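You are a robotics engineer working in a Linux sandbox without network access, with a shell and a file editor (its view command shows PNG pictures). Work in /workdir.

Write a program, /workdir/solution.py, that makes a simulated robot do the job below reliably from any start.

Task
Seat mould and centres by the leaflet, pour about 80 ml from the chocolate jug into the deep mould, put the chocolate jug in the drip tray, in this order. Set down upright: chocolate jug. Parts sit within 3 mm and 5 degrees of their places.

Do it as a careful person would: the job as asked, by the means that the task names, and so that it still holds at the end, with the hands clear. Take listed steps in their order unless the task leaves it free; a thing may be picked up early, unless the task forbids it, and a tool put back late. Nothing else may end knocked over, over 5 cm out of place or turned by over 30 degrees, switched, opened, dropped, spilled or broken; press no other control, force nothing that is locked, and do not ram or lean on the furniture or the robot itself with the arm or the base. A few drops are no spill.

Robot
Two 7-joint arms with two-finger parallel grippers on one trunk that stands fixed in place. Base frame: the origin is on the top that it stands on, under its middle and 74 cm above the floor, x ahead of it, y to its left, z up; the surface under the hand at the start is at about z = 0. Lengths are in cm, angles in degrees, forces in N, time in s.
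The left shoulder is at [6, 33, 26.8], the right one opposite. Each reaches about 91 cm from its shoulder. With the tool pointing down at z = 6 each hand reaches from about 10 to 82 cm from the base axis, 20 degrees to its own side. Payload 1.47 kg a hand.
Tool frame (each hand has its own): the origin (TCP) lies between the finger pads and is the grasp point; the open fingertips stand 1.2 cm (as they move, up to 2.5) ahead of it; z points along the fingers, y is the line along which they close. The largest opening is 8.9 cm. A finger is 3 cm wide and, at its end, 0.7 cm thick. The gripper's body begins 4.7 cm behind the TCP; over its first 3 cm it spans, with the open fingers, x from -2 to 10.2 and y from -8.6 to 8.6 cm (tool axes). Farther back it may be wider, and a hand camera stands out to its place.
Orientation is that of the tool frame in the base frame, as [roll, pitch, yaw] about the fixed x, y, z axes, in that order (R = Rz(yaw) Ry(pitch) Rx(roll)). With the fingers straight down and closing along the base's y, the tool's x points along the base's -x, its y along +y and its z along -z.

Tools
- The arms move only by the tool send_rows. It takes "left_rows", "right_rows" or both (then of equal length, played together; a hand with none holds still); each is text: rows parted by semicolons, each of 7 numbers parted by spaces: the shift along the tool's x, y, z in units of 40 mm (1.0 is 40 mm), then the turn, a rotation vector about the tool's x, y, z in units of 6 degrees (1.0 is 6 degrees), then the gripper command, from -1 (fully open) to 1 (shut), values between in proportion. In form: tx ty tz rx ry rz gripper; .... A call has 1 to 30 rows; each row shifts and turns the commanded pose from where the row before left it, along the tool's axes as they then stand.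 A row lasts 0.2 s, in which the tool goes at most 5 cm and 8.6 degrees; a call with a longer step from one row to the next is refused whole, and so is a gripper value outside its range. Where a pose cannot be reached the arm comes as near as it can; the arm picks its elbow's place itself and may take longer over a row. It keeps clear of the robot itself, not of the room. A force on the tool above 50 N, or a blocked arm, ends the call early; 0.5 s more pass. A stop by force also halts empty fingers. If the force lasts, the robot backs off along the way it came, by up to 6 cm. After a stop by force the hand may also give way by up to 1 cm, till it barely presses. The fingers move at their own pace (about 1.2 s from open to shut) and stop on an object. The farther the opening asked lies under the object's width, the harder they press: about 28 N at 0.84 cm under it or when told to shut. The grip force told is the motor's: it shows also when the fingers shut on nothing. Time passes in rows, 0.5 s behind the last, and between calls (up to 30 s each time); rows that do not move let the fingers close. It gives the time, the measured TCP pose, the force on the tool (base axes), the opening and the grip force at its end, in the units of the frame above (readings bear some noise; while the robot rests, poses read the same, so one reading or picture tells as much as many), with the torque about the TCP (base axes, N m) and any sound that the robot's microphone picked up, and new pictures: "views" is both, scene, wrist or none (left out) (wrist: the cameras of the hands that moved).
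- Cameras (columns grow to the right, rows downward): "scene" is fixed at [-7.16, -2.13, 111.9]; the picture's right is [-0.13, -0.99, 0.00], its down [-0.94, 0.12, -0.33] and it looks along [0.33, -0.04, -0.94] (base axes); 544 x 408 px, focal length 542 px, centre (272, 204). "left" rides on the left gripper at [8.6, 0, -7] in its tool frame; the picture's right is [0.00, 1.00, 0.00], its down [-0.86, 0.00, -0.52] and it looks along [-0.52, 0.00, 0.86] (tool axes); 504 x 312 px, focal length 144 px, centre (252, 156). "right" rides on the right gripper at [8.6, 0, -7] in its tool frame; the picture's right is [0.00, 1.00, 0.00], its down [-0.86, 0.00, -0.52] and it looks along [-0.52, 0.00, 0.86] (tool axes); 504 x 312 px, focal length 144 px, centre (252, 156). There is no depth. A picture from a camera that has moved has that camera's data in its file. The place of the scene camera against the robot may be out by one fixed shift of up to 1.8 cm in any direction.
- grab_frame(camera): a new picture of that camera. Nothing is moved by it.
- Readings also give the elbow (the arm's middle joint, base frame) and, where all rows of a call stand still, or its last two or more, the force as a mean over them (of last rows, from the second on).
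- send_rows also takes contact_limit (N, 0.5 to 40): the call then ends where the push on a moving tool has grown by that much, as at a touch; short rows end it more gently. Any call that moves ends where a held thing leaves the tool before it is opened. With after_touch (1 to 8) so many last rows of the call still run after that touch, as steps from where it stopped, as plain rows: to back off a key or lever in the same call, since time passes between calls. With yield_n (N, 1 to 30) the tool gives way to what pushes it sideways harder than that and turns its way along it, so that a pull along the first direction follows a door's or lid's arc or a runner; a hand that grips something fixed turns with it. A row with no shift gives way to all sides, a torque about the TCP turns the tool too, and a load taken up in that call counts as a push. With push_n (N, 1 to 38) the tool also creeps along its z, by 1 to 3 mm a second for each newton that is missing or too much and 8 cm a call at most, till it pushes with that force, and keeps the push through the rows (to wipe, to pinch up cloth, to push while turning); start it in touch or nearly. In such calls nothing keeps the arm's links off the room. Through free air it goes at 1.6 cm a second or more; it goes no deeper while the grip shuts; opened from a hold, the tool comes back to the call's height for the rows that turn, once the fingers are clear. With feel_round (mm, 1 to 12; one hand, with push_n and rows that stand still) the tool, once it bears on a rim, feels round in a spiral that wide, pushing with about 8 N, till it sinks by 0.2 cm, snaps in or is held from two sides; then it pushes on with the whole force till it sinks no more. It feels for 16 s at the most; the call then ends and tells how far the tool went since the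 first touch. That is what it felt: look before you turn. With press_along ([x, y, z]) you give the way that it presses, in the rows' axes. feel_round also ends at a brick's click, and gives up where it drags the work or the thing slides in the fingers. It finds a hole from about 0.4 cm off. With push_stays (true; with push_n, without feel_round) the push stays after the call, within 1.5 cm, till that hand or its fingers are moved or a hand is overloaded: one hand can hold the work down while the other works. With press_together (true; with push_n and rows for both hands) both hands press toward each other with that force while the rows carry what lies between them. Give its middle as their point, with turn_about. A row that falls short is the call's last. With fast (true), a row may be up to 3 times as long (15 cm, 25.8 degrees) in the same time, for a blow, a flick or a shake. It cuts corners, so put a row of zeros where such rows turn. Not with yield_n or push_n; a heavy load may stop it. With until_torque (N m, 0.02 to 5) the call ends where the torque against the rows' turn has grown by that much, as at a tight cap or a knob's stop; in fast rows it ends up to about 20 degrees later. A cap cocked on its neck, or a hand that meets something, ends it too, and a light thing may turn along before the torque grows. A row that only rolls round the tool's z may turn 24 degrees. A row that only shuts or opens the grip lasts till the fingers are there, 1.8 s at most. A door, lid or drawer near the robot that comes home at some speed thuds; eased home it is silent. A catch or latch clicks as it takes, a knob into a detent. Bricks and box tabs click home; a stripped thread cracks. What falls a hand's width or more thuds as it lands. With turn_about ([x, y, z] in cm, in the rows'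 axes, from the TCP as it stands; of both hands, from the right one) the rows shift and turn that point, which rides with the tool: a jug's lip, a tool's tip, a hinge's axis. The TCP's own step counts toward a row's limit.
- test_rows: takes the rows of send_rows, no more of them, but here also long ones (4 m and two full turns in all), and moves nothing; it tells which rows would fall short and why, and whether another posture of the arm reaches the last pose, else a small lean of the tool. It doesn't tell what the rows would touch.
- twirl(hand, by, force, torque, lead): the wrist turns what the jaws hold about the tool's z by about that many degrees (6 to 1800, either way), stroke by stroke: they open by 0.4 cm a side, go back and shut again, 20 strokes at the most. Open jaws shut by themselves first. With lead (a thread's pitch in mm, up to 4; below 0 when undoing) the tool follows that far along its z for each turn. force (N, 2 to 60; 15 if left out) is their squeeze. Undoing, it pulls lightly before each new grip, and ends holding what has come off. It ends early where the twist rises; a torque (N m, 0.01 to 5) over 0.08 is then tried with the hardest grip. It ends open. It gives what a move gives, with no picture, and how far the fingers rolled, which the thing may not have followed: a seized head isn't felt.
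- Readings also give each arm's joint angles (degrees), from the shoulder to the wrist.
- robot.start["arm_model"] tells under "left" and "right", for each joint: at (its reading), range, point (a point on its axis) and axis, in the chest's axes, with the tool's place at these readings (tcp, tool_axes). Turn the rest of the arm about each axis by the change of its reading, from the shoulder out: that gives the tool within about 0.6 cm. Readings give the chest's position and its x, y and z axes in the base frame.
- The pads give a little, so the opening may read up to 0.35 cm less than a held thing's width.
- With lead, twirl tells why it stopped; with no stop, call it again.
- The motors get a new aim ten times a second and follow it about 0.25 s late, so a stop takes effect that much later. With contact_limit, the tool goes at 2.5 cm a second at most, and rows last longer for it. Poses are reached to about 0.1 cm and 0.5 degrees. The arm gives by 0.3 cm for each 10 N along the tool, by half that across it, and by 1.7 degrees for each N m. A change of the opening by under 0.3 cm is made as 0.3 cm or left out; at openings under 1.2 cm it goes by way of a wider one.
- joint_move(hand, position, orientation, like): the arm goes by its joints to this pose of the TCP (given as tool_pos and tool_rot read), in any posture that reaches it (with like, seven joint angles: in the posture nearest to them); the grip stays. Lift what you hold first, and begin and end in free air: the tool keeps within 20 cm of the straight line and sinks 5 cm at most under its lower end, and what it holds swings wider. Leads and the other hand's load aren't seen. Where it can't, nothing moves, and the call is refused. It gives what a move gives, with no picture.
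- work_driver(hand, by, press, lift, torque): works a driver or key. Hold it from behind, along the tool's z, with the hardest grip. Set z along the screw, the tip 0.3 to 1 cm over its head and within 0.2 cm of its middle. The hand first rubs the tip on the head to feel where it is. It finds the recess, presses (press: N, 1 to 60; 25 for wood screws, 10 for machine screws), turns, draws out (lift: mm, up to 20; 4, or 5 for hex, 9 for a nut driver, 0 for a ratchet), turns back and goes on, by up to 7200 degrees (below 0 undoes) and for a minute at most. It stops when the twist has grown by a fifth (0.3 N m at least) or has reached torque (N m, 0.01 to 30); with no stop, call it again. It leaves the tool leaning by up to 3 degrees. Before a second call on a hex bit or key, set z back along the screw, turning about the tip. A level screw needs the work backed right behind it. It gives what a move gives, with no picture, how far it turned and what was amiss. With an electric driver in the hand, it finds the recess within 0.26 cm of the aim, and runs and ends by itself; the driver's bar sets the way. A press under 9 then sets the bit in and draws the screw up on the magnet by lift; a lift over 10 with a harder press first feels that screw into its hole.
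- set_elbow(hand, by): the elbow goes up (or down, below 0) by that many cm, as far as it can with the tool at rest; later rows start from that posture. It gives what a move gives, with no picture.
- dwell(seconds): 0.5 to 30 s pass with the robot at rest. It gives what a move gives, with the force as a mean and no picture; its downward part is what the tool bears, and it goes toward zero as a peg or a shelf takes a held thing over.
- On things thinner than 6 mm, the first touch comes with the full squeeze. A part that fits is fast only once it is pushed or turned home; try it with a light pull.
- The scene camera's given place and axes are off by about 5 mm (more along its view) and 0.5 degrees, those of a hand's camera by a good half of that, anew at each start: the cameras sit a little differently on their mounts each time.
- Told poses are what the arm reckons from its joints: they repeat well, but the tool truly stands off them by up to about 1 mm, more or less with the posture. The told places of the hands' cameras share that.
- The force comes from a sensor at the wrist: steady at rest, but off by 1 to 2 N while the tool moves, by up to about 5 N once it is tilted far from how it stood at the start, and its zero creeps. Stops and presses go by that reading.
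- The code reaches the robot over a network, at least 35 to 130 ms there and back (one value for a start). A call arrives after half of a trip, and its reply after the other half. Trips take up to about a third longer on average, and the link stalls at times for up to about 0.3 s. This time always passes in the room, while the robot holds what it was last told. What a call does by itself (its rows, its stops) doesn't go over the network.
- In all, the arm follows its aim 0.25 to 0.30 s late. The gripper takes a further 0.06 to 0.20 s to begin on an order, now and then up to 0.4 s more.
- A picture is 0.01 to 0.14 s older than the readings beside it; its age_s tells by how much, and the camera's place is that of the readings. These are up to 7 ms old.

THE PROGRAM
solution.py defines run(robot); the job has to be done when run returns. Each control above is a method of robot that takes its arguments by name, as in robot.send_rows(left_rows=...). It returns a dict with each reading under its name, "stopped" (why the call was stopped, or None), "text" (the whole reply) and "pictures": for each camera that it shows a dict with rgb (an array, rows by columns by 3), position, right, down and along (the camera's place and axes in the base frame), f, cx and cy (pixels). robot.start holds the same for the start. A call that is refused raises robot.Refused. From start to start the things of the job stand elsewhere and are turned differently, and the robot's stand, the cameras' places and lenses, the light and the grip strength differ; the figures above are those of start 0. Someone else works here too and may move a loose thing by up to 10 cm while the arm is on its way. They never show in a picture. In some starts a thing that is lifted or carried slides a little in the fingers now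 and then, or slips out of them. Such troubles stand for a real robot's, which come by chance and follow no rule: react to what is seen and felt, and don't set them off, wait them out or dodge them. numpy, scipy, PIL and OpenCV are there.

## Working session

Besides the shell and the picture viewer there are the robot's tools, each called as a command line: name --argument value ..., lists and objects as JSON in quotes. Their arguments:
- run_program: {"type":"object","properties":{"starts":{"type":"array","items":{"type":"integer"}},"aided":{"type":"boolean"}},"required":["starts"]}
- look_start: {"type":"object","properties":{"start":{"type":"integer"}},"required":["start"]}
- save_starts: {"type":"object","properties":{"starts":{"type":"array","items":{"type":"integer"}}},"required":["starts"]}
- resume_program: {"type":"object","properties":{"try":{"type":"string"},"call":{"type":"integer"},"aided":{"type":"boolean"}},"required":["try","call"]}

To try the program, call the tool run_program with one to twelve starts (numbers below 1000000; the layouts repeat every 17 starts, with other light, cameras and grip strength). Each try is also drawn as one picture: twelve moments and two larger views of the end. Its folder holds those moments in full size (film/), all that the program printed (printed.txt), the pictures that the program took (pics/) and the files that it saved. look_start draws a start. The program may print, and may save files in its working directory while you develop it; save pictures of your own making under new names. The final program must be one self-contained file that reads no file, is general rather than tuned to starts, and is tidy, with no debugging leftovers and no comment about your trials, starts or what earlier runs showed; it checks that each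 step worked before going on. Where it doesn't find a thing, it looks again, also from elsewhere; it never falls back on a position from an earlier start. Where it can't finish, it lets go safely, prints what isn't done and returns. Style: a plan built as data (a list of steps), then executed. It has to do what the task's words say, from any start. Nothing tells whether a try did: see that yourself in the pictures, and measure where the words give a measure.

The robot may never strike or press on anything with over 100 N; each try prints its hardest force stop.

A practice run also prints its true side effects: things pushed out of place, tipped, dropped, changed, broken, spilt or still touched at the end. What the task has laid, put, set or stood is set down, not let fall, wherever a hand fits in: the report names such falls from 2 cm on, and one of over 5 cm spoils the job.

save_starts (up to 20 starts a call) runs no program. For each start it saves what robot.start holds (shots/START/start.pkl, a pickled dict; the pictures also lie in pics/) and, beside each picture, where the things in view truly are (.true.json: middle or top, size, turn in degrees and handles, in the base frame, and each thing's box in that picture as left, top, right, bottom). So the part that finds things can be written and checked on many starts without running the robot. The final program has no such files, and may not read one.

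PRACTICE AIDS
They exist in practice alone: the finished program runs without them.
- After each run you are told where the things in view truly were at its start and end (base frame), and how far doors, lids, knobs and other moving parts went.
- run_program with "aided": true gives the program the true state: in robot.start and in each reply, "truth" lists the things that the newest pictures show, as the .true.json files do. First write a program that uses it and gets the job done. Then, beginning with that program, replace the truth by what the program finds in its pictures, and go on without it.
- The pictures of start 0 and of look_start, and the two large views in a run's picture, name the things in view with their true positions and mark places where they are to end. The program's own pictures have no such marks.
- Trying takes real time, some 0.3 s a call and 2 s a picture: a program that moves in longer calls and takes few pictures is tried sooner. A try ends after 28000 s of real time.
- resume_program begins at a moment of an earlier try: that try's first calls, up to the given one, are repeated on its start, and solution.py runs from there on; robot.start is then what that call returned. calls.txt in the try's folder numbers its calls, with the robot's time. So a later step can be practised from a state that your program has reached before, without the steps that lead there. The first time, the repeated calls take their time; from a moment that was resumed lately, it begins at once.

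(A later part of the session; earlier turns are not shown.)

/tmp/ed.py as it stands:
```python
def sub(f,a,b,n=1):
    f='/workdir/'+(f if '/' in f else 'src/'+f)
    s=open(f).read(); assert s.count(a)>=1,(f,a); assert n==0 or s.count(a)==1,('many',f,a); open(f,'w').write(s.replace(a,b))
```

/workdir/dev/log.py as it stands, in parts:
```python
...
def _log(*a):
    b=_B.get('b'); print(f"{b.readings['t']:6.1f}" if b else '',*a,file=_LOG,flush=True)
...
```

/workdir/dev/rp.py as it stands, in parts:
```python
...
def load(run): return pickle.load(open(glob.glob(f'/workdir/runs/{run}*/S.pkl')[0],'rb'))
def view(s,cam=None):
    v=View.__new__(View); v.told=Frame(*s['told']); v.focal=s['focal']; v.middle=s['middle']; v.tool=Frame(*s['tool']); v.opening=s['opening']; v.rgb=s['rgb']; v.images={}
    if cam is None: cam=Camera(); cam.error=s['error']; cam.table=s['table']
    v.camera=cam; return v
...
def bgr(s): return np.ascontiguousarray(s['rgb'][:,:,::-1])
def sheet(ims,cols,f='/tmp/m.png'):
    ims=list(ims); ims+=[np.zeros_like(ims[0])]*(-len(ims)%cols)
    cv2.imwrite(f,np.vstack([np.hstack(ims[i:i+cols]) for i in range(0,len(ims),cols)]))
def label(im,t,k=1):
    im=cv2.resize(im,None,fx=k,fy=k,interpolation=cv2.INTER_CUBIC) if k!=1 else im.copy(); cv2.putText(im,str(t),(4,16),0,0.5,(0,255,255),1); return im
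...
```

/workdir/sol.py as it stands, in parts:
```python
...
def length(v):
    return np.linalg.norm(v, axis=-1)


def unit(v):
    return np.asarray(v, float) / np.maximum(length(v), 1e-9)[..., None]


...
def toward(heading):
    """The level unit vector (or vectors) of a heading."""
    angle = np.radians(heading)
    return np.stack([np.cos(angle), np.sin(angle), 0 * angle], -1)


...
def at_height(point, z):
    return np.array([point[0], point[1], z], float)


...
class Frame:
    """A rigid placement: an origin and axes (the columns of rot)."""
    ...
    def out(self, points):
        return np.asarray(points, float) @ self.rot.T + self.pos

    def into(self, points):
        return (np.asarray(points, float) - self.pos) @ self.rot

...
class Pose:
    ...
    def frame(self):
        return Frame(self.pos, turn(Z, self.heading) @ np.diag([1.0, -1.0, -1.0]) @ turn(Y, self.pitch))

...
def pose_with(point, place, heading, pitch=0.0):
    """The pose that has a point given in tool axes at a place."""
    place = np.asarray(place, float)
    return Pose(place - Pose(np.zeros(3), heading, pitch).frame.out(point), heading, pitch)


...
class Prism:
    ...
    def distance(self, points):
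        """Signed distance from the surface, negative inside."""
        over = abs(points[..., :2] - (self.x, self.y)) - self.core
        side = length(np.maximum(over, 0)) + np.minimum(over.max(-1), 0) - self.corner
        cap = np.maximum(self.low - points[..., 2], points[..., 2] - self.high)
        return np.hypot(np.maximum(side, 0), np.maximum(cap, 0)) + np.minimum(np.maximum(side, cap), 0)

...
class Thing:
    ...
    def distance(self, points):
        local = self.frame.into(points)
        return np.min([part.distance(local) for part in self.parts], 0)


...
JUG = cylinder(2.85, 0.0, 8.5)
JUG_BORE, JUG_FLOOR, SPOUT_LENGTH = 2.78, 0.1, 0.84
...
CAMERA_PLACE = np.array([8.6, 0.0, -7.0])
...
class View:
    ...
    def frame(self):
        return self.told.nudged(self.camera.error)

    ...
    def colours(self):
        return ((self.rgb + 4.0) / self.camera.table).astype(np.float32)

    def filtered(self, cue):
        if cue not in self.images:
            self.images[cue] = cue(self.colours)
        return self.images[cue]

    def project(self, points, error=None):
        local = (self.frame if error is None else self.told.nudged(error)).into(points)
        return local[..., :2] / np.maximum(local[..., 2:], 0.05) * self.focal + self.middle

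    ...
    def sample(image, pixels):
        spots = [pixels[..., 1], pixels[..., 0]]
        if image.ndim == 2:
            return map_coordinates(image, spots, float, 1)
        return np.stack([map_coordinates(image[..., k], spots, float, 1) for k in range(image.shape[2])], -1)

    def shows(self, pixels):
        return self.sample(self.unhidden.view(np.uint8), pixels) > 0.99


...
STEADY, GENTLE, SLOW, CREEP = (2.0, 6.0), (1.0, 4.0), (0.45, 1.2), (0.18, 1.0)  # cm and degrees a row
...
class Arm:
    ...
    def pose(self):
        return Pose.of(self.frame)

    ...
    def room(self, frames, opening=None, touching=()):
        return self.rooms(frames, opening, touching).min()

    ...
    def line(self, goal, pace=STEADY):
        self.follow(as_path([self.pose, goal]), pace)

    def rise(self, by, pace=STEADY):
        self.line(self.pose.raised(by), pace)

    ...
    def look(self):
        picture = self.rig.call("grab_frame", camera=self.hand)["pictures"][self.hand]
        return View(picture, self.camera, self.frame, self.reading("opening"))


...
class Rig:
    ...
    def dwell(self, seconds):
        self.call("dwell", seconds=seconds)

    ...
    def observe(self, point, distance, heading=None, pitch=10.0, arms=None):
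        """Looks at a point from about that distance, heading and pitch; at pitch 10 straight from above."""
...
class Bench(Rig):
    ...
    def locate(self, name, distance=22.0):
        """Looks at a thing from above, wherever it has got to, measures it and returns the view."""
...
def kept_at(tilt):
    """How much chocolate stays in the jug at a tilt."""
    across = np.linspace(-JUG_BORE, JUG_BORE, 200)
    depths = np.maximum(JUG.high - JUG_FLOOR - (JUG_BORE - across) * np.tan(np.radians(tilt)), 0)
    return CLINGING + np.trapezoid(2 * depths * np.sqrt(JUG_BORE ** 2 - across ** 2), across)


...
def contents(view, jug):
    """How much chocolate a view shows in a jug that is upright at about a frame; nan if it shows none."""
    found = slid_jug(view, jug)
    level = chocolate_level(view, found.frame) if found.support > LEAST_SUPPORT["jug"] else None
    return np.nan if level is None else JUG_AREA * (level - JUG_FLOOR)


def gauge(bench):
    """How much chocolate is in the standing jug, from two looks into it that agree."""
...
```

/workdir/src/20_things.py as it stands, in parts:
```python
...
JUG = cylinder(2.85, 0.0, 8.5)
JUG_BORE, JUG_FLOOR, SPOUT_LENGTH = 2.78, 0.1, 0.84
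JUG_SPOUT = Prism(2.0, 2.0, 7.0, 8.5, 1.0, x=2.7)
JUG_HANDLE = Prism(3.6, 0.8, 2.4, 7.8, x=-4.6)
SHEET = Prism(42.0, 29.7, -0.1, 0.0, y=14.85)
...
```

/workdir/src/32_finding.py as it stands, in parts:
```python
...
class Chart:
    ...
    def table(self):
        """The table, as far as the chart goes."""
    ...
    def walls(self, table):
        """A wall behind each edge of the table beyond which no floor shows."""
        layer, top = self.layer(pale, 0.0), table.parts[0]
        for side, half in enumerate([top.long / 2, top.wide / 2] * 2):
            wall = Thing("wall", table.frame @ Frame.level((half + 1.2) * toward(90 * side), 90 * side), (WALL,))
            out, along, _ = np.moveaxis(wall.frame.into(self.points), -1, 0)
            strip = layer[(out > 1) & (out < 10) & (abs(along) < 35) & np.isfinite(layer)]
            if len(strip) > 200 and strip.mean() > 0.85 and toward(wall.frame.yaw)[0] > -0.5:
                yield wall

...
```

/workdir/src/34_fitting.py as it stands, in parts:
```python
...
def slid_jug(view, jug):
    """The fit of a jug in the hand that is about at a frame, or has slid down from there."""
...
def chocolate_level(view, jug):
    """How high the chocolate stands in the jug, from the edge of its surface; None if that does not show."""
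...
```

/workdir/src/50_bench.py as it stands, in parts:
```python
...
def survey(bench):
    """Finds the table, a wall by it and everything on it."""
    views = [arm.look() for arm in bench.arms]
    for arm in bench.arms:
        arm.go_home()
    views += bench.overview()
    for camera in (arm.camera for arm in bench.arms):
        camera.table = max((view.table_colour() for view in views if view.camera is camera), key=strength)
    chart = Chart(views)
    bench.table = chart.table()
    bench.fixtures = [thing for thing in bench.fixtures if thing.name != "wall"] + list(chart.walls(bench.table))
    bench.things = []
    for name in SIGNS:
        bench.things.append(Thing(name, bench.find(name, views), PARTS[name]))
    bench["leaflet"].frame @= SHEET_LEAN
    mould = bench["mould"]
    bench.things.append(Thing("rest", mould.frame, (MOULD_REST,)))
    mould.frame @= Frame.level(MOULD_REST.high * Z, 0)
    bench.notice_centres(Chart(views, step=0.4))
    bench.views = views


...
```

```bash
cd /workdir && ./py - <<'E'
from ed import sub
sub('32_finding.py','''        """A wall behind each edge of the table beyond which no floor shows."""
        layer, top = self.layer(pale, 0.0), table.parts[0]''','''        """A wall behind each edge of the table beyond which something lighter than the dark floor shows."""
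        layer, top = self.layer(lambda colours: colours[..., 0], 0.0), table.parts[0]''')
sub('32_finding.py','strip.mean() > 0.85 and','np.median(strip) > 0.52 and')
sub('50_bench.py','''    bench.fixtures = [thing for thing in bench.fixtures if thing.name != "wall"] + list(chart.walls(bench.table))
''','''    walls = [wall for wall in chart.walls(bench.table) if all(wall.distance(arm.model.shoulder) > 11 for arm in bench.arms)]
    bench.fixtures = [thing for thing in bench.fixtures if thing.name != "wall"] + walls
''')
E
grep -n "def chocolate_level" -A42 src/34_fitting.py; for s in 350 356 343 346 344 345; do echo == $s; grep -n "contents\|gauge\|sight" runs/045_start$s/log.txt | tail -12 | cut -c1-160; done
```

```text
201:def chocolate_level(view, jug):
202-    """How high the chocolate stands in the jug, from the edge of its surface; None if that does not show."""
203-    eye, outward = jug.into(view.frame.pos), toward(np.arange(0, 360, 4))
204-    levels = np.arange(0, JUG.high - 1.5, 0.04)[:, None, None]
205-    edges = JUG_BORE * outward + levels * Z
206-    pixels = view.project(jug.out(edges))
207-    at_mouth = edges + (JUG.high - levels) / (eye[2] - levels) * (eye - edges)
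208-    shown = (length(at_mouth[..., :2]) < JUG_BORE - 0.3) & view.shows(pixels)
209-    across = 1.2 * unit(view.project(jug.out(edges + 0.05 * outward)) - pixels)
210-    inside, outside = (view.sample(view.filtered(lack_of_brown), pixels + side * across) for side in (-1, 1))
211-    scores = (np.clip((inside - outside) / 0.12, -1, 1) * shown).sum(1) / np.maximum(shown.sum(1), 25)
212-    return levels.flat[scores.argmax()] if scores.max() > 0.25 else None
== 350
761: 831.4   #507 look 139 sight_jug<_sjw<check_jug
762: 831.4     sight s0.70/153 [ 25.01 -36.23   2.4 ] t0 moved[ 0.05  0.13 -0.11] true [ 24.7 -34.8   6.6] t2
764: 832.7   #509 look 140 sight_jug<_sjw<check_jug
765: 832.7     sight s0.70/152 [ 24.96 -36.25   2.51] t0 moved[ 0.04  0.14 -0.1 ] true [ 24.7 -34.8   6.7] t2
767: 836.4   #511 look 141 sight_jug<_sjw<measure_jug
768: 836.4     sight s0.74/154 [ 25.02 -36.36   0.49] t0 moved[ 0.06  0.08 -0.1 ] true [ 24.7 -34.9   4.7] t2
781: 845.4   #519 look 143 observe<locate<gauge
786: 847.3   #521 look 144 observe<gauge<g
787: 847.3     contents -1.4567690798402013
789: 848.5   #523 look 145 observe<gauge<g
790: 848.5     contents 4.370307239520604
791: 848.5     gauge 1.456769079840201
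== 356
751: 819.2   #492 look 147 sight_jug<_sjw<check_jug
752: 819.2     sight s0.71/141 [ 23.31 -39.53   2.63] t1 moved[-0.01  0.01 -0.04] true [ 23.5 -38.    6.9] t1
754: 820.4   #494 look 148 sight_jug<_sjw<check_jug
755: 820.4     sight s0.72/144 [ 23.36 -39.55   2.57] t0 moved[-0.01 -0.04 -0.02] true [ 23.6 -38.    6.8] t0
757: 823.9   #496 look 149 sight_jug<_sjw<measure_jug
758: 823.9     sight s0.56/146 [ 23.31 -39.64   0.37] t0 moved[-0.03 -0.02 -0.09] true [ 23.6 -38.    4.7] t0
769: 833.3   #502 look 151 observe<locate<gauge
774: 835.5   #504 look 152 observe<gauge<g
775: 835.5     contents -0.4855896932800671
777: 837.1   #506 look 153 observe<gauge<g
778: 837.1     contents 3.399127852960469
779: 837.1     gauge 1.4567690798402009
== 343
882:1053.3   #590 look 170 sight_jug<_sjw<check_jug
883:1053.3     sight s0.82/133 [ 28.58 -44.6    2.65] t0 moved[-0.02 -0.02 -0.04] true [ 28.1 -43.    6.8] t0
885:1054.5   #592 look 171 sight_jug<_sjw<check_jug
886:1054.5     sight s0.84/135 [ 28.54 -44.47   2.58] t0 moved[ 0.03 -0.02 -0.03] true [ 28.1 -42.9   6.8] t0
888:1058.0   #594 look 172 sight_jug<_sjw<measure_jug
889:1058.0     sight s0.84/133 [ 28.57 -44.66   0.48] t0 moved[-0.02 -0.02 -0.02] true [ 28.1 -43.1   4.7] t0
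900:1066.2   #600 look 174 observe<locate<gauge
905:1068.2   #602 look 175 observe<gauge<g
906:1068.2     contents 16.02445987824221
910:1076.4   #606 look 176 observe<gauge<g
911:1076.4     contents 12.139742332001676
912:1076.4     gauge 14.082101105121943
== 346
932: 989.1   #628 look 183 sight_jug<_sjw<check_jug
933: 989.1     sight s0.92/141 [ 15.76 -49.62   2.62] t0 moved[-0.05 -0.    0.02] true [ 15.8 -51.3   6.9] t0
935: 990.2   #630 look 184 sight_jug<_sjw<check_jug
936: 990.2     sight s0.92/139 [ 15.76 -49.61   2.62] t0 moved[-0.04 -0.01  0.02] true [ 15.8 -51.3   6.9] t0
938: 993.5   #632 look 185 sight_jug<_sjw<measure_jug
939: 993.5     sight s0.93/141 [ 15.76 -49.66   0.38] t0 moved[-0.05  0.01  0.  ] true [ 15.8 -51.3   4.7] t0
952:1010.0   #640 look 187 observe<locate<gauge
957:1012.4   #642 look 188 observe<gauge<g
958:1012.4     contents 20.880356811042883
960:1014.3   #644 look 189 observe<gauge<g
961:1014.3     contents 16.02445987824221
962:1014.3     gauge 18.45240834464255
== 344
676: 738.9   #438 look 131 sight_jug<_sjw<check_jug
677: 738.9     sight s0.72/138 [ 29.11 -37.52   2.58] t0 moved[-0.01  0.02 -0.04] true [ 27.9 -36.4   6.7] t0
679: 740.1   #440 look 132 sight_jug<_sjw<check_jug
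680: 740.1     sight s0.71/140 [ 29.04 -37.67   2.57] t0 moved[-0.01  0.02 -0.07] true [ 27.9 -36.5   6.7] t0
682: 743.2   #442 look 133 sight_jug<_sjw<measure_jug
683: 743.2     sight s0.63/143 [ 28.98 -37.59   0.54] t0 moved[ 0.02  0.01 -0.04] true [ 27.8 -36.4   4.7] t0
694: 752.0   #448 look 135 observe<locate<gauge
699: 755.0   #450 look 136 observe<gauge<g
700: 755.0     contents 3.399127852960469
704: 760.7   #454 look 137 observe<gauge<g
705: 760.7     contents 10.197383558881409
706: 760.7     gauge 6.798255705920939
== 345
887: 996.5   #578 look 184 sight_jug<_sjw<check_jug
888: 996.5     sight s0.67/152 [88.64 -7.67  2.62] t0 moved[ 0.08 -0.04  0.02] true [87.  -8.1  7. ] t0
890: 998.0   #580 look 185 sight_jug<_sjw<check_jug
891: 998.0     sight s0.66/152 [88.63 -7.68  2.62] t0 moved[ 0.08 -0.05  0.02] true [87.  -8.1  7. ] t0
893:1002.2   #582 look 186 sight_jug<_sjw<measure_jug
894:1002.2     sight s0.72/156 [88.73 -7.73  0.24] t0 moved[ 0.08  0.01 -0.04] true [87.1 -8.2  4.7] t0
907:1015.6   #590 look 188 observe<locate<gauge
912:1018.8   #592 look 189 observe<gauge<g
913:1018.8     contents 10.197383558881409
915:1020.9   #594 look 190 observe<gauge<g
916:1020.9     contents 13.11092171856181
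917:1020.9     gauge 11.654152638721609
```

```bash
cd /workdir && ./py - <<'E'
from rp import *
ims=[]
for run,idx in (('045_start350',(144,145)),('045_start356',(152,153)),('045_start344',(136,137)),('045_start343',(175,176)),('045_start346',(188,189)),('045_start345',(189,190))):
    S=load(run)
    for i in idx:
        s=S[i]; v=view(s); j=[Frame(p,r) for n,p,r in s['things'] if n=='jug'][0]
        f=slid_jug(v,j); lv=chocolate_level(v,f.frame)
        c=v.project(f.frame.out(4*Z)); r=45;k=4
        u,w=c.round().astype(int); im=cv2.copyMakeBorder(bgr(s),300,300,300,300,0)[w+300-r:w+300+r,u+300-r:u+300+r]
        im=np.clip(im.astype(float)*1.5,0,255).astype(np.uint8)
        im=label(im,f'{run[-3:]} {i} z{f.frame.pos[2]:.2f} s{f.support:.2f} lv{lv:.2f}',k)
        for lvl,col in ((lv,(0,255,0)),(JUG.high,(255,255,0))):
            for a in range(0,360,20):
                p=(v.project(f.frame.out(JUG_BORE*toward(a)+lvl*Z))-[u-r,w-r]+0.5)*k
                cv2.circle(im,tuple(p.round().astype(int).tolist()),1,col,-1)
        ims.append(im); print(run,i,j.pos,f.frame.pos,f.frame.tilt,v.frame.pos[2],lv)
sheet(ims,4)
E
sed -n 150,200p src/34_fitting.py
```

```text
045_start350 144 [ 25.05 -36.69   0.4 ] [ 25.07 -36.66   0.42] 0.0 19.88645743368257 0.04
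045_start350 145 [ 25.05 -36.69   0.4 ] [ 25.06 -36.67   0.45] 0.0 19.30742928224034 0.28
045_start356 152 [ 23.15 -39.7    0.4 ] [ 23.18 -39.72   0.34] 0.0 20.207536221743652 0.08
045_start356 153 [ 23.15 -39.7    0.4 ] [ 23.18 -39.69   0.27] 0.0 19.46375908264873 0.24
045_start344 136 [ 29.05 -37.67   0.4 ] [ 29.06 -37.67   0.43] 0.0 20.362511354912876 0.24
045_start344 137 [ 29.05 -37.67   0.4 ] [ 29.02 -37.73   0.45] 0.0 19.63788523093693 0.52
045_start343 175 [ 28.58 -44.7    0.4 ] [ 28.6  -44.7    0.29] 0.0 20.32037282213497 0.76
045_start343 176 [ 28.58 -44.7    0.4 ] [ 28.61 -44.8    0.33] 0.0 19.134191986504554 0.6
045_start346 188 [ 15.8  -49.57   0.4 ] [ 15.76 -49.57   0.42] 0.0 20.185151634270674 0.96
045_start346 189 [ 15.8  -49.57   0.4 ] [ 15.81 -49.59   0.36] 0.0 19.57990453959774 0.76
045_start345 189 [88.78 -7.69  0.4 ] [88.81 -7.68  0.25] 0.0 19.90170615164633 0.52
045_start345 190 [88.78 -7.69  0.4 ] [88.81 -7.71  0.28] 0.0 19.010259213821406 0.64

def blueness(colours):
    return np.log(colours[..., 2] + 0.2)


def lack_of_brown(colours):
    """Blind to white glints."""
    return colours[..., 2] * np.exp(WHITE_HUE.sum()) - colours[..., 0]


def jug_rim(eye):
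    """Both edges of the jug's bright rim, which runs out into the spout and looks wider from afar."""
    def ring(way, angles):
        radius = 2.83 + way * 0.0085 * length(eye - JUG.high * Z) + SPOUT_LENGTH * np.exp(-(angles / 21) ** 2)
        return toward(angles) * radius[:, None] + JUG.high * Z

    around = np.arange(-178.0, 180, 4)
    return joined((ring(way, angles), way * unit(ring(way, angles + 1) - ring(way, angles - 1)))
                  for way, angles in ((1, around), (-1, around[abs(around) > 40])))


def cavity_rims(squash=1.0):
    points, directions = joined(rim(cavity, cavity.high, 0.7) for cavity in CAVITIES.values())
    return points * (1, squash, 1), directions


def flat_shape(edges, cue, contrast):
    return Shape(lambda eye: edges, cue, contrast)


SHAPES = {
    "carrier": flat_shape(rim(CARRIER, CARRIER.high, 0.8), greyness, 0.3),
    "mould": flat_shape(cavity_rims(), darkness, 0.2),
    "held mould": flat_shape(cavity_rims(MOULD_SQUASH), darkness, 0.2),
    "jug": Shape(jug_rim, blueness, 0.3),
    "board": flat_shape(rim(BOARD, BOARD.high, 0.8), greyness, 0.3),
    "tray": flat_shape(rim(TRAY, TRAY.high, 0.5), greyness, 0.3),
    "centre": Shape(lambda eye: silhouette(cylinder(1.02, -0.95, 0.95), eye, 0.25, True), shade_and_hue, 0.25),
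    "standing centre": Shape(lambda eye: silhouette(cylinder(1.02, -0.75, 1.0), eye, 0.25, True), shade_and_hue, 0.25),
}


def slid_jug(view, jug):
    """The fit of a jug in the hand that is about at a frame, or has slid down from there."""
    found = fit(SHAPES["jug"], jug, [view], SHIFTS, (5, 3, 2))
    if found.support > 0.7:
        return found
    return best_of(fit(SHAPES["jug"], jug.nudged(-slide * FREE[2]), [view], SHIFTS, (7, 4, 3, 2))
                   for slide in np.arange(0, 4.1, 0.5))
```

View /tmp/m.png

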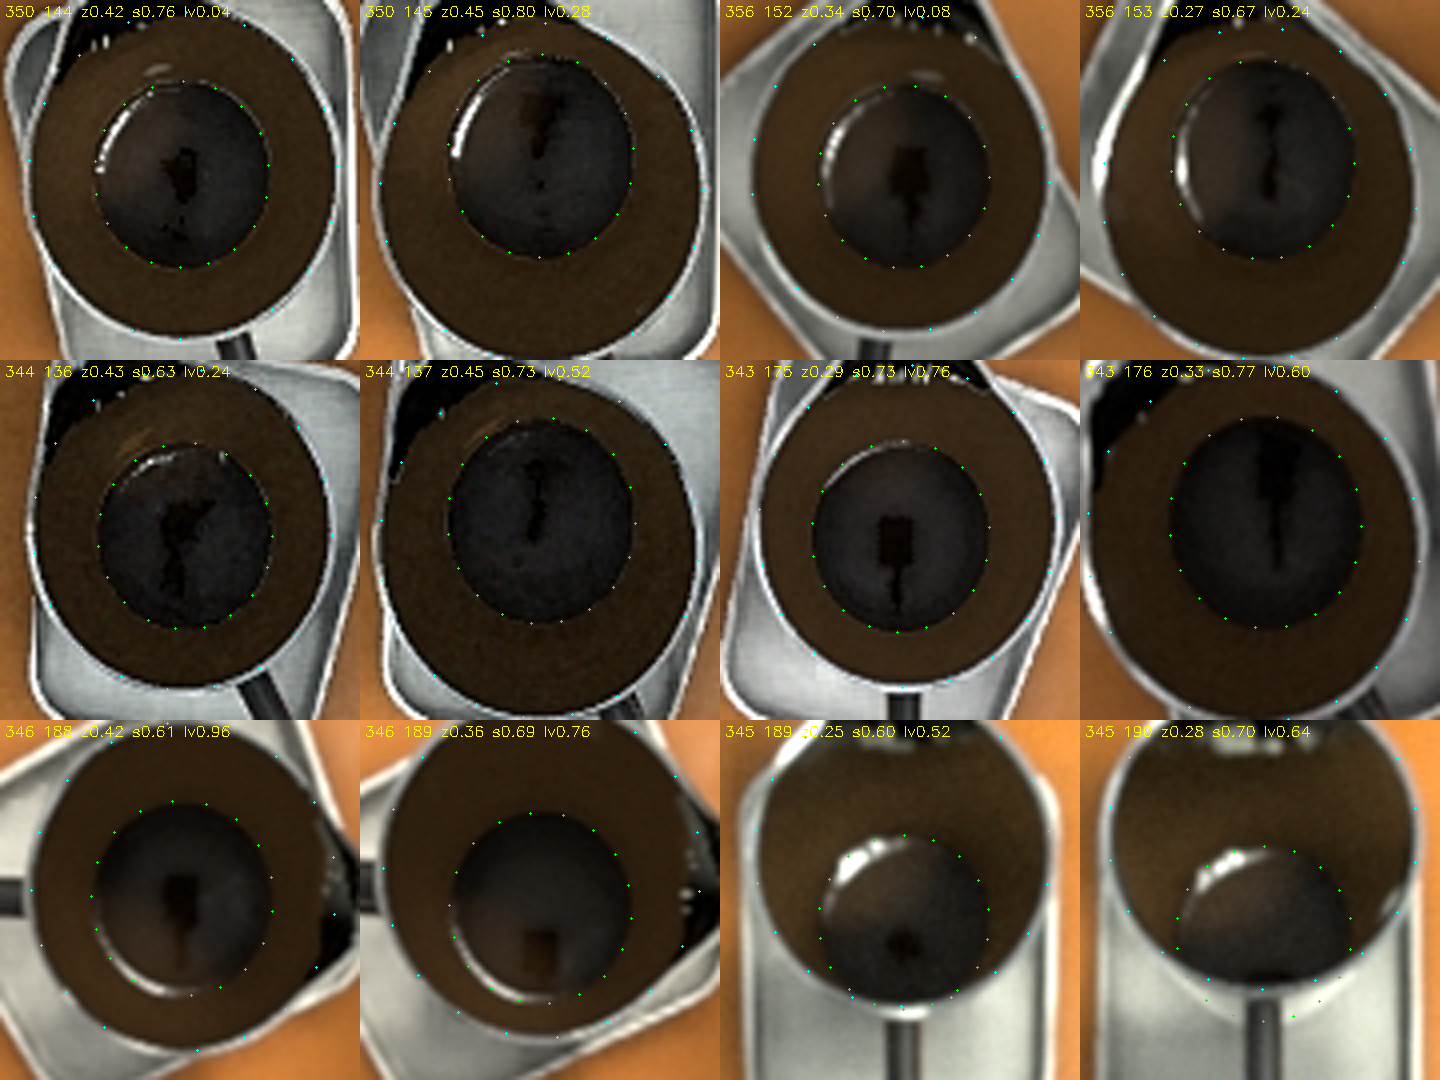

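```bash
cd /workdir && cat dev/gx.py; ls dev; cat dev/mkres.py; tail -40 runs/039_start307/solution.py | head -5; grep -n "dev hook" runs/039_start307/solution.py; awk '/def _runw|^# dev hook/{f=1} f' runs/039_start307/solution.py | tail -45
```

```text
def _jugviews(b,tag):
    b.locate('jug',16); jug=b['jug']; v=b.observe(jug.frame.out(8.5*Z),12); a=b.active; h=a.pose.heading
    for up,offs in ((9,[(0,0),(2.2,0),(0,2.2),(-2.2,0),(0,-2.2)]),(6.5,[(0,0),(1.8,0),(-1.8,0)]),(13,[(0,0),(3,0),(-3,0)])):
        for f,l in offs:
            p=pose_with(CAMERA_PLACE,jug.frame.out(8.5*Z)+up*Z+f*toward(h)+l*toward(h+90),h,10)
            if a.room([p.frame])<0.8: _log('no room',up,f,l); continue
            try: a.line(p,GENTLE)
            except Setback: continue
            a.look(); _S[-1]['tag']=f'{tag} {up} {f} {l}'
    a.rise(6)
def run(robot):
    global tilt_keeping,gauge
    try:
        b=Bench(robot); _B['b']=b
        execute(b,preparation(b)[:3]+[Step('mould',seat_mould),Step('views',_jugviews,('full',))])
        n=int(round(abs(robot.start['left_tool_pos'][0]*100+robot.start['right_tool_pos'][1]*100)))
        T=[74,78,82,85,87,89.9][n%6]; print('TILT',T); _log('TILT',T)
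        tilt_keeping=lambda v: 60 if v>60 else T
        g=gauge; seq=iter([96]+[0]*9)
        def gauge(b,a):
            g(b,a); b.dwell(3); _log('WEIGH',a.reading('mean force')); return next(seq)
        execute(b,[Step('pour',pour,(80,),4),Step('tray',stand_jug_in_tray),Step('views',_jugviews,('rest',))])
    finally:
        _pk.dump({k:v for k,v in robot.start.items() if k!='pictures'},open('start.pkl','wb')); _pk.dump(_S,open('S.pkl','wb'))
base.py
blobs.py
carr.py
collect.py
data.py
ed.py
exp_elbow.py
geo.py
gx.py
gz.py
handpics.py
hues.py
hues2.py
jugplan.py
jugviews.py
kin.py
lev.py
lev2.py
lev3.py
log.py
mkres.py
mont.py
probe.py
rep.sh
rp.py
surv.py
tab.py
wallstat.py
weigh.py
"""mkres.py run step-text [main.py]: builds a solution.py that goes on from the start of a step of that run"""
import sys,pickle,base64,re,glob,subprocess
from rp import *
run,step=sys.argv[1:3]; d=glob.glob(f'/workdir/runs/{run}*')[0]
S=load(run); last=-1; call=None
for l in open(d+'/log.txt'):
    m=re.search(r'look (\d+)',l)
    if m: last=int(m[1])
    if 'STEP' in l and step in l: call=int(re.search(r'call (\d+)',l)[1]); break
s=S[last]
cams={}
for t in S[:last+1]: cams[t['hand']]=(t['error'],t['table'])
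st=pickle.load(open(d+'/start.pkl','rb')); st.pop('truth',None)
state=dict(start=st,things=s['things'],walls=s['walls'],top=s['top'],cams=cams,hand=s['hand'])
blob=base64.b64encode(pickle.dumps(state)).decode()
open('/tmp/res_extra.py','w').write(f'''
import base64 as _b64
def _restore(robot):
    st=_pk.loads(_b64.b64decode("{blob}"))
    class R:
        def __getattr__(s,n): return getattr(robot,n)
    r=R(); r.start=dict(st['start']); r.start.update({{k:v for k,v in robot.dwell(seconds=0.5).items() if k!='pictures'}})
    b=Bench(r); _B['b']=b; _B['start']=r.start
    for name,pos,rot in st['things']: b.things.append(Thing(name,Frame(pos,rot),PARTS.get(name,(MOULD_REST,) if name=='rest' else (CENTRE,))))
    b.fixtures+=[Thing('wall',Frame(*w),(WALL,)) for w in st['walls']]
    b.table=Thing('table',Frame(*st['top'][:2]),(Prism(*st['top'][2:],-1.,0.),))
    for a in b.arms:
        a.camera.error,a.camera.table=st['cams'][a.hand]; a.asked=a.reading('opening')
        if a.hand==st['hand']: b.active=a
    return b
def _main(b):
    steps=job(b); steps=steps[[i for i,s in enumerate(steps) if {step!r} in s.text][0]:]
    undone=execute(b,steps)+execute(b,[Step("take the hands clear", clear_hands)])
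    print("Not done: "+"; ".join(s.text for s in undone) if undone else "All done.")
def run(robot):
    try: _main(_restore(robot))
    finally: _pk.dump(_B['start'],open('start.pkl','wb')); _pk.dump(_S,open('S.pkl','wb'))
''' + (open(sys.argv[3]).read() if len(sys.argv)>3 else ''))
open('/tmp/res_all.py','w').write(open('/workdir/dev/log.py').read()+open('/tmp/res_extra.py').read())
subprocess.run(['/workdir/build.sh','/tmp/res_all.py'])
print(os.path.basename(d),'call',call)
Bench.study=_studyw
_co=carry_out
def carry_out(bench,step):
    _B['b']=bench; _log('STEP',step.text,f"(call {_B.get('n',0)})")
    if _B.get('stop') and _B['stop'] in step.text: return False
2395:# dev hook: logs calls, fits and truth; does not change behaviour
        if got: F=got[-1]; t=[t for t in _B.get('truth') or [] if 'jug' in t['name']]; _log(f"    sight s{F.support:.2f}/{F.count} {F.frame.pos} t{F.frame.tilt:.0f} moved{F.frame.pos-f0.pos}", t and f"true {np.array(t[0].get('centre',t[0].get('top')))} t{t[0].get('tilt')}")
Arm.sight_jug=_sjw
_study=Bench.study
def _studyw(self,c):
    r=_study(self,c); _log('    studied',c.name,c.frame.pos,f'tilt {c.frame.tilt:.0f} axis {bearing(c.frame.rot[:,2]):.0f}',_true(c.name,c.frame.pos),len(self.centres)); return r
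Bench.study=_studyw
_co=carry_out
def carry_out(bench,step):
    _B['b']=bench; _log('STEP',step.text,f"(call {_B.get('n',0)})")
    if _B.get('stop') and _B['stop'] in step.text: return False
    return _co(bench,step)
_rec=recover
def recover(bench):
    _log('SETBACK',_sys.exc_info()[1]); _rec(bench)
_run=run
def run(robot):
    t0=_time.time(); c0=_time.process_time()
    try: _run(robot)
    finally:
        _pk.dump({k:v for k,v in robot.start.items() if k!='pictures'},open('start.pkl','wb')); _pk.dump(_S,open('S.pkl','wb')); print(f"real {_time.time()-t0:.0f} cpu {_time.process_time()-c0:.0f} pics {len(_S)}")

def _jugviews(b,tag):
    b.locate('jug',16); jug=b['jug']; v=b.observe(jug.frame.out(8.5*Z),12); a=b.active; h=a.pose.heading
    for up,offs in ((9,[(0,0),(2.2,0),(0,2.2),(-2.2,0),(0,-2.2)]),(6.5,[(0,0),(1.8,0),(-1.8,0)]),(13,[(0,0),(3,0),(-3,0)])):
        for f,l in offs:
            p=pose_with(CAMERA_PLACE,jug.frame.out(8.5*Z)+up*Z+f*toward(h)+l*toward(h+90),h,10)
            if a.room([p.frame])<0.8: _log('no room',up,f,l); continue
            try: a.line(p,GENTLE)
            except Setback: continue
            a.look(); _S[-1]['tag']=f'{tag} {up} {f} {l}'
    a.rise(6)
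def run(robot):
    global tilt_keeping,gauge
    try:
        b=Bench(robot); _B['b']=b
        execute(b,preparation(b)[:3]+[Step('mould',seat_mould),Step('views',_jugviews,('full',))])
        n=int(round(abs(robot.start['left_tool_pos'][0]*100+robot.start['right_tool_pos'][1]*100)))
        T=[74,78,82,85,87,89.9][n%6]; print('TILT',T); _log('TILT',T)
        tilt_keeping=lambda v: 60 if v>60 else T
        g=gauge; seq=iter([96]+[0]*9)
        def gauge(b,a):
            g(b,a); b.dwell(3); _log('WEIGH',a.reading('mean force')); return next(seq)
        execute(b,[Step('pour',pour,(80,),4),Step('tray',stand_jug_in_tray),Step('views',_jugviews,('rest',))])
    finally:
        _pk.dump({k:v for k,v in robot.start.items() if k!='pictures'},open('start.pkl','wb')); _pk.dump(_S,open('S.pkl','wb'))
```

```bash
cd /workdir && cat dev/lev3.py; cat > dev/gy.py <<'E'

def _jugviews(b,tag):
    b.locate('jug',16); jug=b['jug']; v=b.observe(jug.frame.out(8.5*Z),12); a=b.active; h=a.pose.heading
    for up,offs in ((9,[(0,0),(2.2,0),(0,2.2),(-2.2,0),(0,-2.2),(3.5,0),(0,3.5),(-3.5,0),(0,-3.5)]),(6.5,[(0,0),(1.8,0),(-1.8,0),(0,1.8),(0,-1.8)]),):
        for f,l in offs:
            p=pose_with(CAMERA_PLACE,jug.frame.out(8.5*Z)+up*Z+f*toward(h)+l*toward(h+90),h,10)
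            if a.room([p.frame])<0.8: _log('no room',up,f,l); continue
            try: a.line(p,GENTLE)
            except Setback: continue
            a.look(); _S[-1]['tag']=f'{tag} {up} {f} {l}'
    a.rise(6)
def _main(b):
    for k in range(2):
        print('gauge',gauge(b)); b.dwell(25)
    _jugviews(b,'rest')
E
./py dev/mkres.py 045_start350 "check the amount" dev/gy.py
```

```text
from lev import *
import jugviews
R0=2.78
def scan(v,jug,cue,R=R0,step=1.2):
    eye=jug.into(v.frame.pos); U=toward(np.arange(0,360,4.)); H=np.arange(0,7,0.04)
    P=U*R+H[:,None,None]*Z
    mouth=P+((JUG.high-H)/(eye[2]-H))[:,None,None]*(eye-P); shown=length(mouth[...,:2])<R-0.3
    px=v.project(jug.out(P)); n=unit(v.project(jug.out(P+0.05*U))-px); img=v.filtered(cue)
    shown&=v.shows(px)
    fall=v.sample(img,px-step*n)-v.sample(img,px+step*n)
    sc=(np.clip(fall/0.06,-1,1)*shown).sum(1)/np.maximum(shown.sum(1),25)
    sc2=(np.clip(fall/0.15,-1,1)*shown).sum(1)/np.maximum(shown.sum(1),25)
    return H[sc2.argmax()],sc[sc2.argmax()]
if __name__=='__main__':
    D=jugviews.collect()
    for r,L in D.items():
        out=r[:3]+r[-4:]
        for poured in (False,True):
            for kind in ('top','held'):
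                X=[x for x in L if x['kind']==kind and x['poured']==poured]
                if kind=='held': X=X[-3:] if not poured else X[:3]
                res=[]
                for x in X[:3]:
                    v=view(x['s']); v=v.past_fingers() if kind=='held' else v
                    f=fit(SHAPES['jug'],Frame(*x['frame']),[v],SHIFTS,(5,3,2)).frame
                    res.append('%.2f(%.1f)'%scan(v,f,lack_of_brown))
                p=f" p{Pose.of(Frame(*X[0]['s']['tool'])).pitch:.0f}" if X and kind=='held' else ''
                out+=f" |{kind[0]}{p} "+' '.join(res)
        print(out)
045_start350 call 517
```

resume_program --try "runs/045_start350" --call 517 --aided true

```text
start 350: the program ran to its end; ended at 926 s after 40 calls; force stops 0; side effects: none; picture: runs/046_start350/film.png
truly, at the start (base frame, cm): steel carrier middle [30.2, 7.7, 0.7], turned -87.0 degrees; deep mould middle [41.5, -31.1, 3.0], turned -92.0 degrees; marshmallow centre middle [21.1, 48.7, 1.0], turned 27.0 degrees; biscuit centre middle [37.5, 52.9, 1.0], turned -112.0 degrees; marzipan centre middle [39.6, 47.3, 1.0], turned 0.0 degrees; biscuit centre middle [35.4, 36.7, 1.8], turned -92.0 degrees; marzipan centre middle [40.6, 36.5, 1.8], turned -92.0 degrees; marshmallow centre middle [16.2, 28.4, 1.0], turned 77.0 degrees; marshmallow centre middle [20.4, 34.6, 1.0], turned 39.0 degrees; marzipan centre middle [43.4, 32.1, 1.8], turned 24.0 degrees; biscuit centre middle [32.4, 31.1, 1.8], turned 38.0 degrees; marzipan centre middle [40.1, 27.6, 1.8], turned -162.0 degrees; biscuit centre middle [32.2, 25.0, 1.8], turned -159.0 degrees; marshmallow centre middle [16.8, 23.8, 1.0], turned 47.0 degrees; chocolate jug middle [23.0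, -18.2, 4.3], turned -90.0 degrees; drip tray top [24.9, -35.6, 0.4], turned -87.0 degrees
truly, at the end (base frame, cm): steel carrier middle [30.2, 7.7, 0.7], turned -87.0 degrees; deep mould middle [30.3, 7.8, 1.5], turned -87.0 degrees; marshmallow centre middle [34.2, 1.2, 1.9], turned -69.0 degrees; biscuit centre middle [33.4, 14.9, 1.9], turned -173.0 degrees; marzipan centre middle [33.8, 10.2, 1.9], turned -151.0 degrees; biscuit centre middle [34.0, 5.8, 1.9], turned -138.0 degrees; marzipan centre middle [29.9, 14.7, 1.9], turned -138.0 degrees; marshmallow centre middle [30.5, 5.5, 1.9], turned 161.0 degrees; marzipan centre middle [30.6, 0.9, 1.9], turned -22.0 degrees; marzipan centre middle [26.8, 5.3, 1.9], turned 153.0 degrees; biscuit centre middle [27.0, 0.7, 1.9], turned -175.0 degrees; chocolate jug middle [24.7, -35.0, 4.7], turned 105.0 degrees; drip tray top [24.9, -35.6, 0.4], turned -87.0 degrees; drip tray middle [24.9, -35.6, 0.6], turned -87.0 degrees; mould rest middle [41.5, -31.1, 1.0], turned -92.0 degrees
gauge 2.4279484664003355
gauge 6.798255705920938
```

```bash
cd /workdir && cat > dev/par.py <<'E'
"""level and radius of the disc from many views"""
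from rp import *
def par(run,tag='rest',show=False):
    S=[s for s in load(run) if s['tag'].startswith(tag)]
    V=[view(s) for s in S]; j=[Frame(p,r) for n,p,r in S[0]['things'] if n=='jug'][0]
    U=toward(np.arange(0,360,4.)); H=np.arange(-0.6,5,0.04); Rs=np.arange(2.5,2.95,0.02)
    tot=np.zeros((len(Rs),len(H))); each=[]; ims=[]
    for s,v in zip(S,V):
        f=slid_jug(v,j).frame
        f=Frame(at_height(f.pos,j.pos[2]),f.rot)
        eye=f.into(v.frame.pos); img=v.filtered(lack_of_brown); one=np.zeros_like(tot)
        for k,R in enumerate(Rs):
            P=U*R+H[:,None,None]*Z
            mouth=P+((JUG.high-H)/(eye[2]-H))[:,None,None]*(eye-P); shown=length(mouth[...,:2])<2.78-0.3
            px=v.project(f.out(P)); n=unit(v.project(f.out(P+0.05*U))-px); shown&=v.shows(px)
            fall=v.sample(img,px-1.2*n)-v.sample(img,px+1.2*n)
            one[k]=(np.clip(fall/0.12,-1,1)*shown).sum(1)/np.maximum(shown.sum(1),25)
        tot+=one; each.append((s['tag'][len(tag):],round(H[one[14].argmax()],2),round(one[14].max(),2)))
        if show:
            c=v.project(f.out(4*Z)); r=50;k=3
            u,w=c.round().astype(int); im=cv2.copyMakeBorder(bgr(s),300,300,300,300,0)[w+300-r:w+300+r,u+300-r:u+300+r]
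            im=label(np.clip(im.astype(float)*1.6,0,255).astype(np.uint8),s['tag'],k)
            for lvl,col in ((0.1,(0,255,0)),(0.8,(0,0,255))):
                for a in range(0,360,20):
                    p=(v.project(f.out(JUG_BORE*toward(a)+lvl*Z))-[u-r,w-r]+0.5)*k
                    cv2.circle(im,tuple(p.round().astype(int).tolist()),1,col,-1)
            ims.append(im)
    k,i=np.unravel_index(tot.argmax(),tot.shape); print(run,'R',Rs[k].round(2),'level',H[i].round(2),'| at R2.78',H[tot[14].argmax()].round(2)); print(each)
    if show: sheet(ims,5)
if __name__=='__main__':
    for r in sys.argv[1:]: par(r,show=True)
E
./py dev/par.py 039_start307 039_start310 039_start314 039_start317 039_start318 039_start320 039_start321 039_start322 046_start350; grep -h TILT runs/039_*/log.txt
```

```text
039_start307 R 2.74 level 0.72 | at R2.78 0.52
[(' 9 0 0', np.float64(0.32), np.float64(0.53)), (' 9 2.2 0', np.float64(0.36), np.float64(0.52)), (' 9 0 2.2', np.float64(0.44), np.float64(0.56)), (' 9 -2.2 0', np.float64(0.6), np.float64(0.57)), (' 9 0 -2.2', np.float64(0.52), np.float64(0.53)), (' 6.5 0 0', np.float64(0.6), np.float64(0.54)), (' 6.5 1.8 0', np.float64(0.56), np.float64(0.58)), (' 6.5 -1.8 0', np.float64(0.72), np.float64(0.53)), (' 13 0 0', np.float64(0.32), np.float64(0.52)), (' 13 3 0', np.float64(0.36), np.float64(0.49)), (' 13 -3 0', np.float64(0.44), np.float64(0.54))]
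039_start310 R 2.7 level 0.56 | at R2.78 0.2
[(' 9 -2.2 0', np.float64(0.16), np.float64(0.49)), (' 9 0 -2.2', np.float64(0.16), np.float64(0.6)), (' 6.5 -1.8 0', np.float64(0.28), np.float64(0.5)), (' 13 0 0', np.float64(-0.28), np.float64(0.58)), (' 13 3 0', np.float64(0.32), np.float64(0.54)), (' 13 -3 0', np.float64(0.32), np.float64(0.45))]
039_start314 R 2.76 level 0.92 | at R2.78 0.84
[(' 9 0 0', np.float64(0.88), np.float64(0.6)), (' 9 -2.2 0', np.float64(0.88), np.float64(0.64)), (' 6.5 -1.8 0', np.float64(0.8), np.float64(0.66)), (' 13 -3 0', np.float64(0.84), np.float64(0.61))]
039_start317 R 2.76 level 0.88 | at R2.78 0.8
[(' 9 0 0', np.float64(0.72), np.float64(0.52)), (' 9 2.2 0', np.float64(0.6), np.float64(0.52)), (' 9 0 2.2', np.float64(0.76), np.float64(0.49)), (' 9 -2.2 0', np.float64(0.84), np.float64(0.51)), (' 6.5 0 0', np.float64(0.76), np.float64(0.52)), (' 6.5 1.8 0', np.float64(0.68), np.float64(0.52)), (' 6.5 -1.8 0', np.float64(0.84), np.float64(0.43)), (' 13 0 0', np.float64(0.64), np.float64(0.49)), (' 13 -3 0', np.float64(0.8), np.float64(0.55))]
039_start318 R 2.72 level 0.96 | at R2.78 0.68
[(' 9 0 0', np.float64(0.4), np.float64(0.61)), (' 9 2.2 0', np.float64(0.52), np.float64(0.65)), (' 9 0 2.2', np.float64(0.48), np.float64(0.61)), (' 9 -2.2 0', np.float64(0.6), np.float64(0.56)), (' 6.5 0 0', np.float64(0.8), np.float64(0.54)), (' 6.5 1.8 0', np.float64(0.76), np.float64(0.62)), (' 6.5 -1.8 0', np.float64(0.84), np.float64(0.57)), (' 13 0 0', np.float64(0.6), np.float64(0.66)), (' 13 3 0', np.float64(0.76), np.float64(0.58)), (' 13 -3 0', np.float64(0.84), np.float64(0.48))]
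039_start320 R 2.8 level 1.64 | at R2.78 1.72
[(' 9 0 0', np.float64(1.72), np.float64(0.62)), (' 9 2.2 0', np.float64(1.8), np.float64(0.65)), (' 9 0 2.2', np.float64(1.64), np.float64(0.58)), (' 9 -2.2 0', np.float64(1.64), np.float64(0.66)), (' 6.5 0 0', np.float64(1.72), np.float64(0.66)), (' 6.5 1.8 0', np.float64(1.8), np.float64(0.63)), (' 6.5 -1.8 0', np.float64(1.72), np.float64(0.63)), (' 13 0 0', np.float64(1.68), np.float64(0.61)), (' 13 3 0', np.float64(1.76), np.float64(0.61)), (' 13 -3 0', np.float64(1.72), np.float64(0.66))]
039_start321 R 2.78 level 1.2 | at R2.78 1.2
[(' 9 0 0', np.float64(1.24), np.float64(0.6)), (' 9 2.2 0', np.float64(1.12), np.float64(0.61)), (' 9 -2.2 0', np.float64(1.2), np.float64(0.59)), (' 6.5 0 0', np.float64(1.2), np.float64(0.58)), (' 6.5 1.8 0', np.float64(1.16), np.float64(0.65)), (' 6.5 -1.8 0', np.float64(1.16), np.float64(0.62)), (' 13 0 0', np.float64(1.12), np.float64(0.6)), (' 13 3 0', np.float64(1.16), np.float64(0.59)), (' 13 -3 0', np.float64(1.28), np.float64(0.5))]
039_start322 R 2.78 level 1.52 | at R2.78 1.52
[(' 9 0 0', np.float64(1.48), np.float64(0.65)), (' 9 2.2 0', np.float64(1.48), np.float64(0.67)), (' 9 -2.2 0', np.float64(1.48), np.float64(0.68)), (' 9 0 -2.2', np.float64(1.56), np.float64(0.64)), (' 6.5 0 0', np.float64(1.48), np.float64(0.66)), (' 6.5 1.8 0', np.float64(1.48), np.float64(0.69)), (' 6.5 -1.8 0', np.float64(1.52), np.float64(0.64)), (' 13 0 0', np.float64(1.6), np.float64(0.61)), (' 13 3 0', np.float64(1.44), np.float64(0.66)), (' 13 -3 0', np.float64(1.52), np.float64(0.68))]
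046_start350 R 2.74 level 0.8 | at R2.78 0.6
[(' 9 0 0', np.float64(0.44), np.float64(0.68)), (' 9 2.2 0', np.float64(0.64), np.float64(0.72)), (' 9 -2.2 0', np.float64(0.48), np.float64(0.69)), (' 9 0 -2.2', np.float64(0.4), np.float64(0.69)), (' 9 3.5 0', np.float64(0.64), np.float64(0.64)), (' 9 -3.5 0', np.float64(0.68), np.float64(0.57)), (' 6.5 0 0', np.float64(0.64), np.float64(0.61)), (' 6.5 1.8 0', np.float64(0.68), np.float64(0.68)), (' 6.5 -1.8 0', np.float64(0.6), np.float64(0.66)), (' 6.5 0 -1.8', np.float64(0.6), np.float64(0.6))]
 122.6 TILT 87
 108.4 TILT 89.9
 134.6 TILT 87
 121.2 TILT 89.9
 118.8 TILT 85
 111.7 TILT 78
 123.8 TILT 82
 110.7 TILT 78
```

View /tmp/m.png

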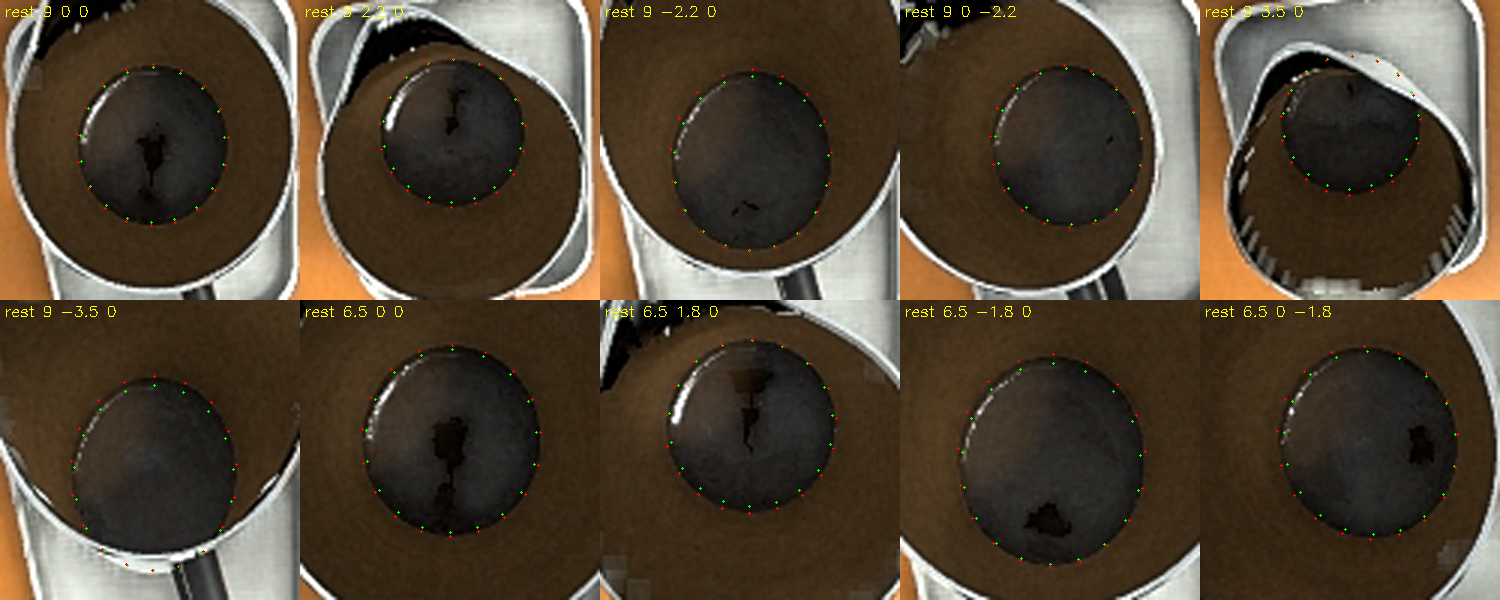

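```bash
cd /workdir && ./py - <<'E'
from ed import sub
sub('34_fitting.py','''    edges = JUG_BORE * outward + levels * Z
''','''    edges = np.interp(levels, *JUG_NARROWING) * outward + levels * Z
''')
sub('20_things.py','''JUG_BORE, JUG_FLOOR, SPOUT_LENGTH = 2.78, 0.1, 0.84
''','''JUG_BORE, JUG_FLOOR, SPOUT_LENGTH = 2.78, 0.1, 0.84
JUG_NARROWING = (0.0, 1.2), (2.64, JUG_BORE)  # heights, and the bore's radius at each
''')
E
./build.sh dev/log.py
./py - <<'E'
from rp import *
import re
for d in sorted(glob.glob('/workdir/runs/04[015]_start*/S.pkl')):
    run=d.split('/')[3]; S=load(run); out=[]
    for s in S:
        if s['tag'].startswith('observe<gauge'):
            j=[Frame(p,r) for n,p,r in s['things'] if n=='jug'][0]
            out.append(round(float(contents(view(s),j)),1))
    t=re.findall(r'tilt_keeping ([\d.]+)',open(d.replace('S.pkl','log.txt')).read())
    print(run,out,t and (round(float(t[-1]),1),round(kept_at(float(t[-1])),1)))
E
```

```text
040_start306 [98.6, 96.6, 21.9, 19.9] (85.7, np.float64(17.6))
040_start311 [96.6, 97.6, 23.8, 22.8] (86.0, np.float64(17.1))
040_start314 [96.6, 96.6, 15.1, 15.1] (86.3, np.float64(16.6))
041_start341 [98.6, 98.6, 18.9, 18.9] (85.2, np.float64(18.6))
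041_start342 [93.7, 95.7, 19.9, 18.9] (87.6, np.float64(14.7))
041_start347 [97.6, 96.6, 21.9, 21.9] (86.0, np.float64(17.1))
041_start349 [99.5, 97.6, 21.9, 20.9] (85.2, np.float64(18.6))
041_start350 [92.7, 92.7, 96.6, 94.7, 93.7, 94.7, 94.7, 94.7, 93.7, 92.7, 94.7, 94.7, 94.7, 93.7, 92.7, 93.7, 94.7, 94.7, 93.7, 93.7] []
041_start354 [98.6, 93.7, 13.1, 15.1] (86.6, np.float64(16.1))
041_start355 [92.7, 95.7, 20.9, 18.0] (87.9, np.float64(14.2))
041_start356 [97.6, 94.7, 14.1, 16.0] (86.6, np.float64(16.1))
045_start343 [96.6, 95.7, 20.9, 18.9] (86.6, np.float64(16.1))
045_start344 [94.7, 95.7, 14.1, 17.0] (87.2, np.float64(15.2))
045_start345 [96.6, 100.5, 99.5, 99.5, 100.5, 100.5, 15.1, 17.0] (85.2, np.float64(18.6))
045_start346 [96.6, 97.6, 22.8, 20.9] (86.0, np.float64(17.1))
045_start348 [] []
045_start350 [94.7, 93.7, 12.1, 13.1] (87.9, np.float64(14.2))
045_start356 [96.6, 97.6, 11.2, 13.1] (86.0, np.float64(17.1))
```

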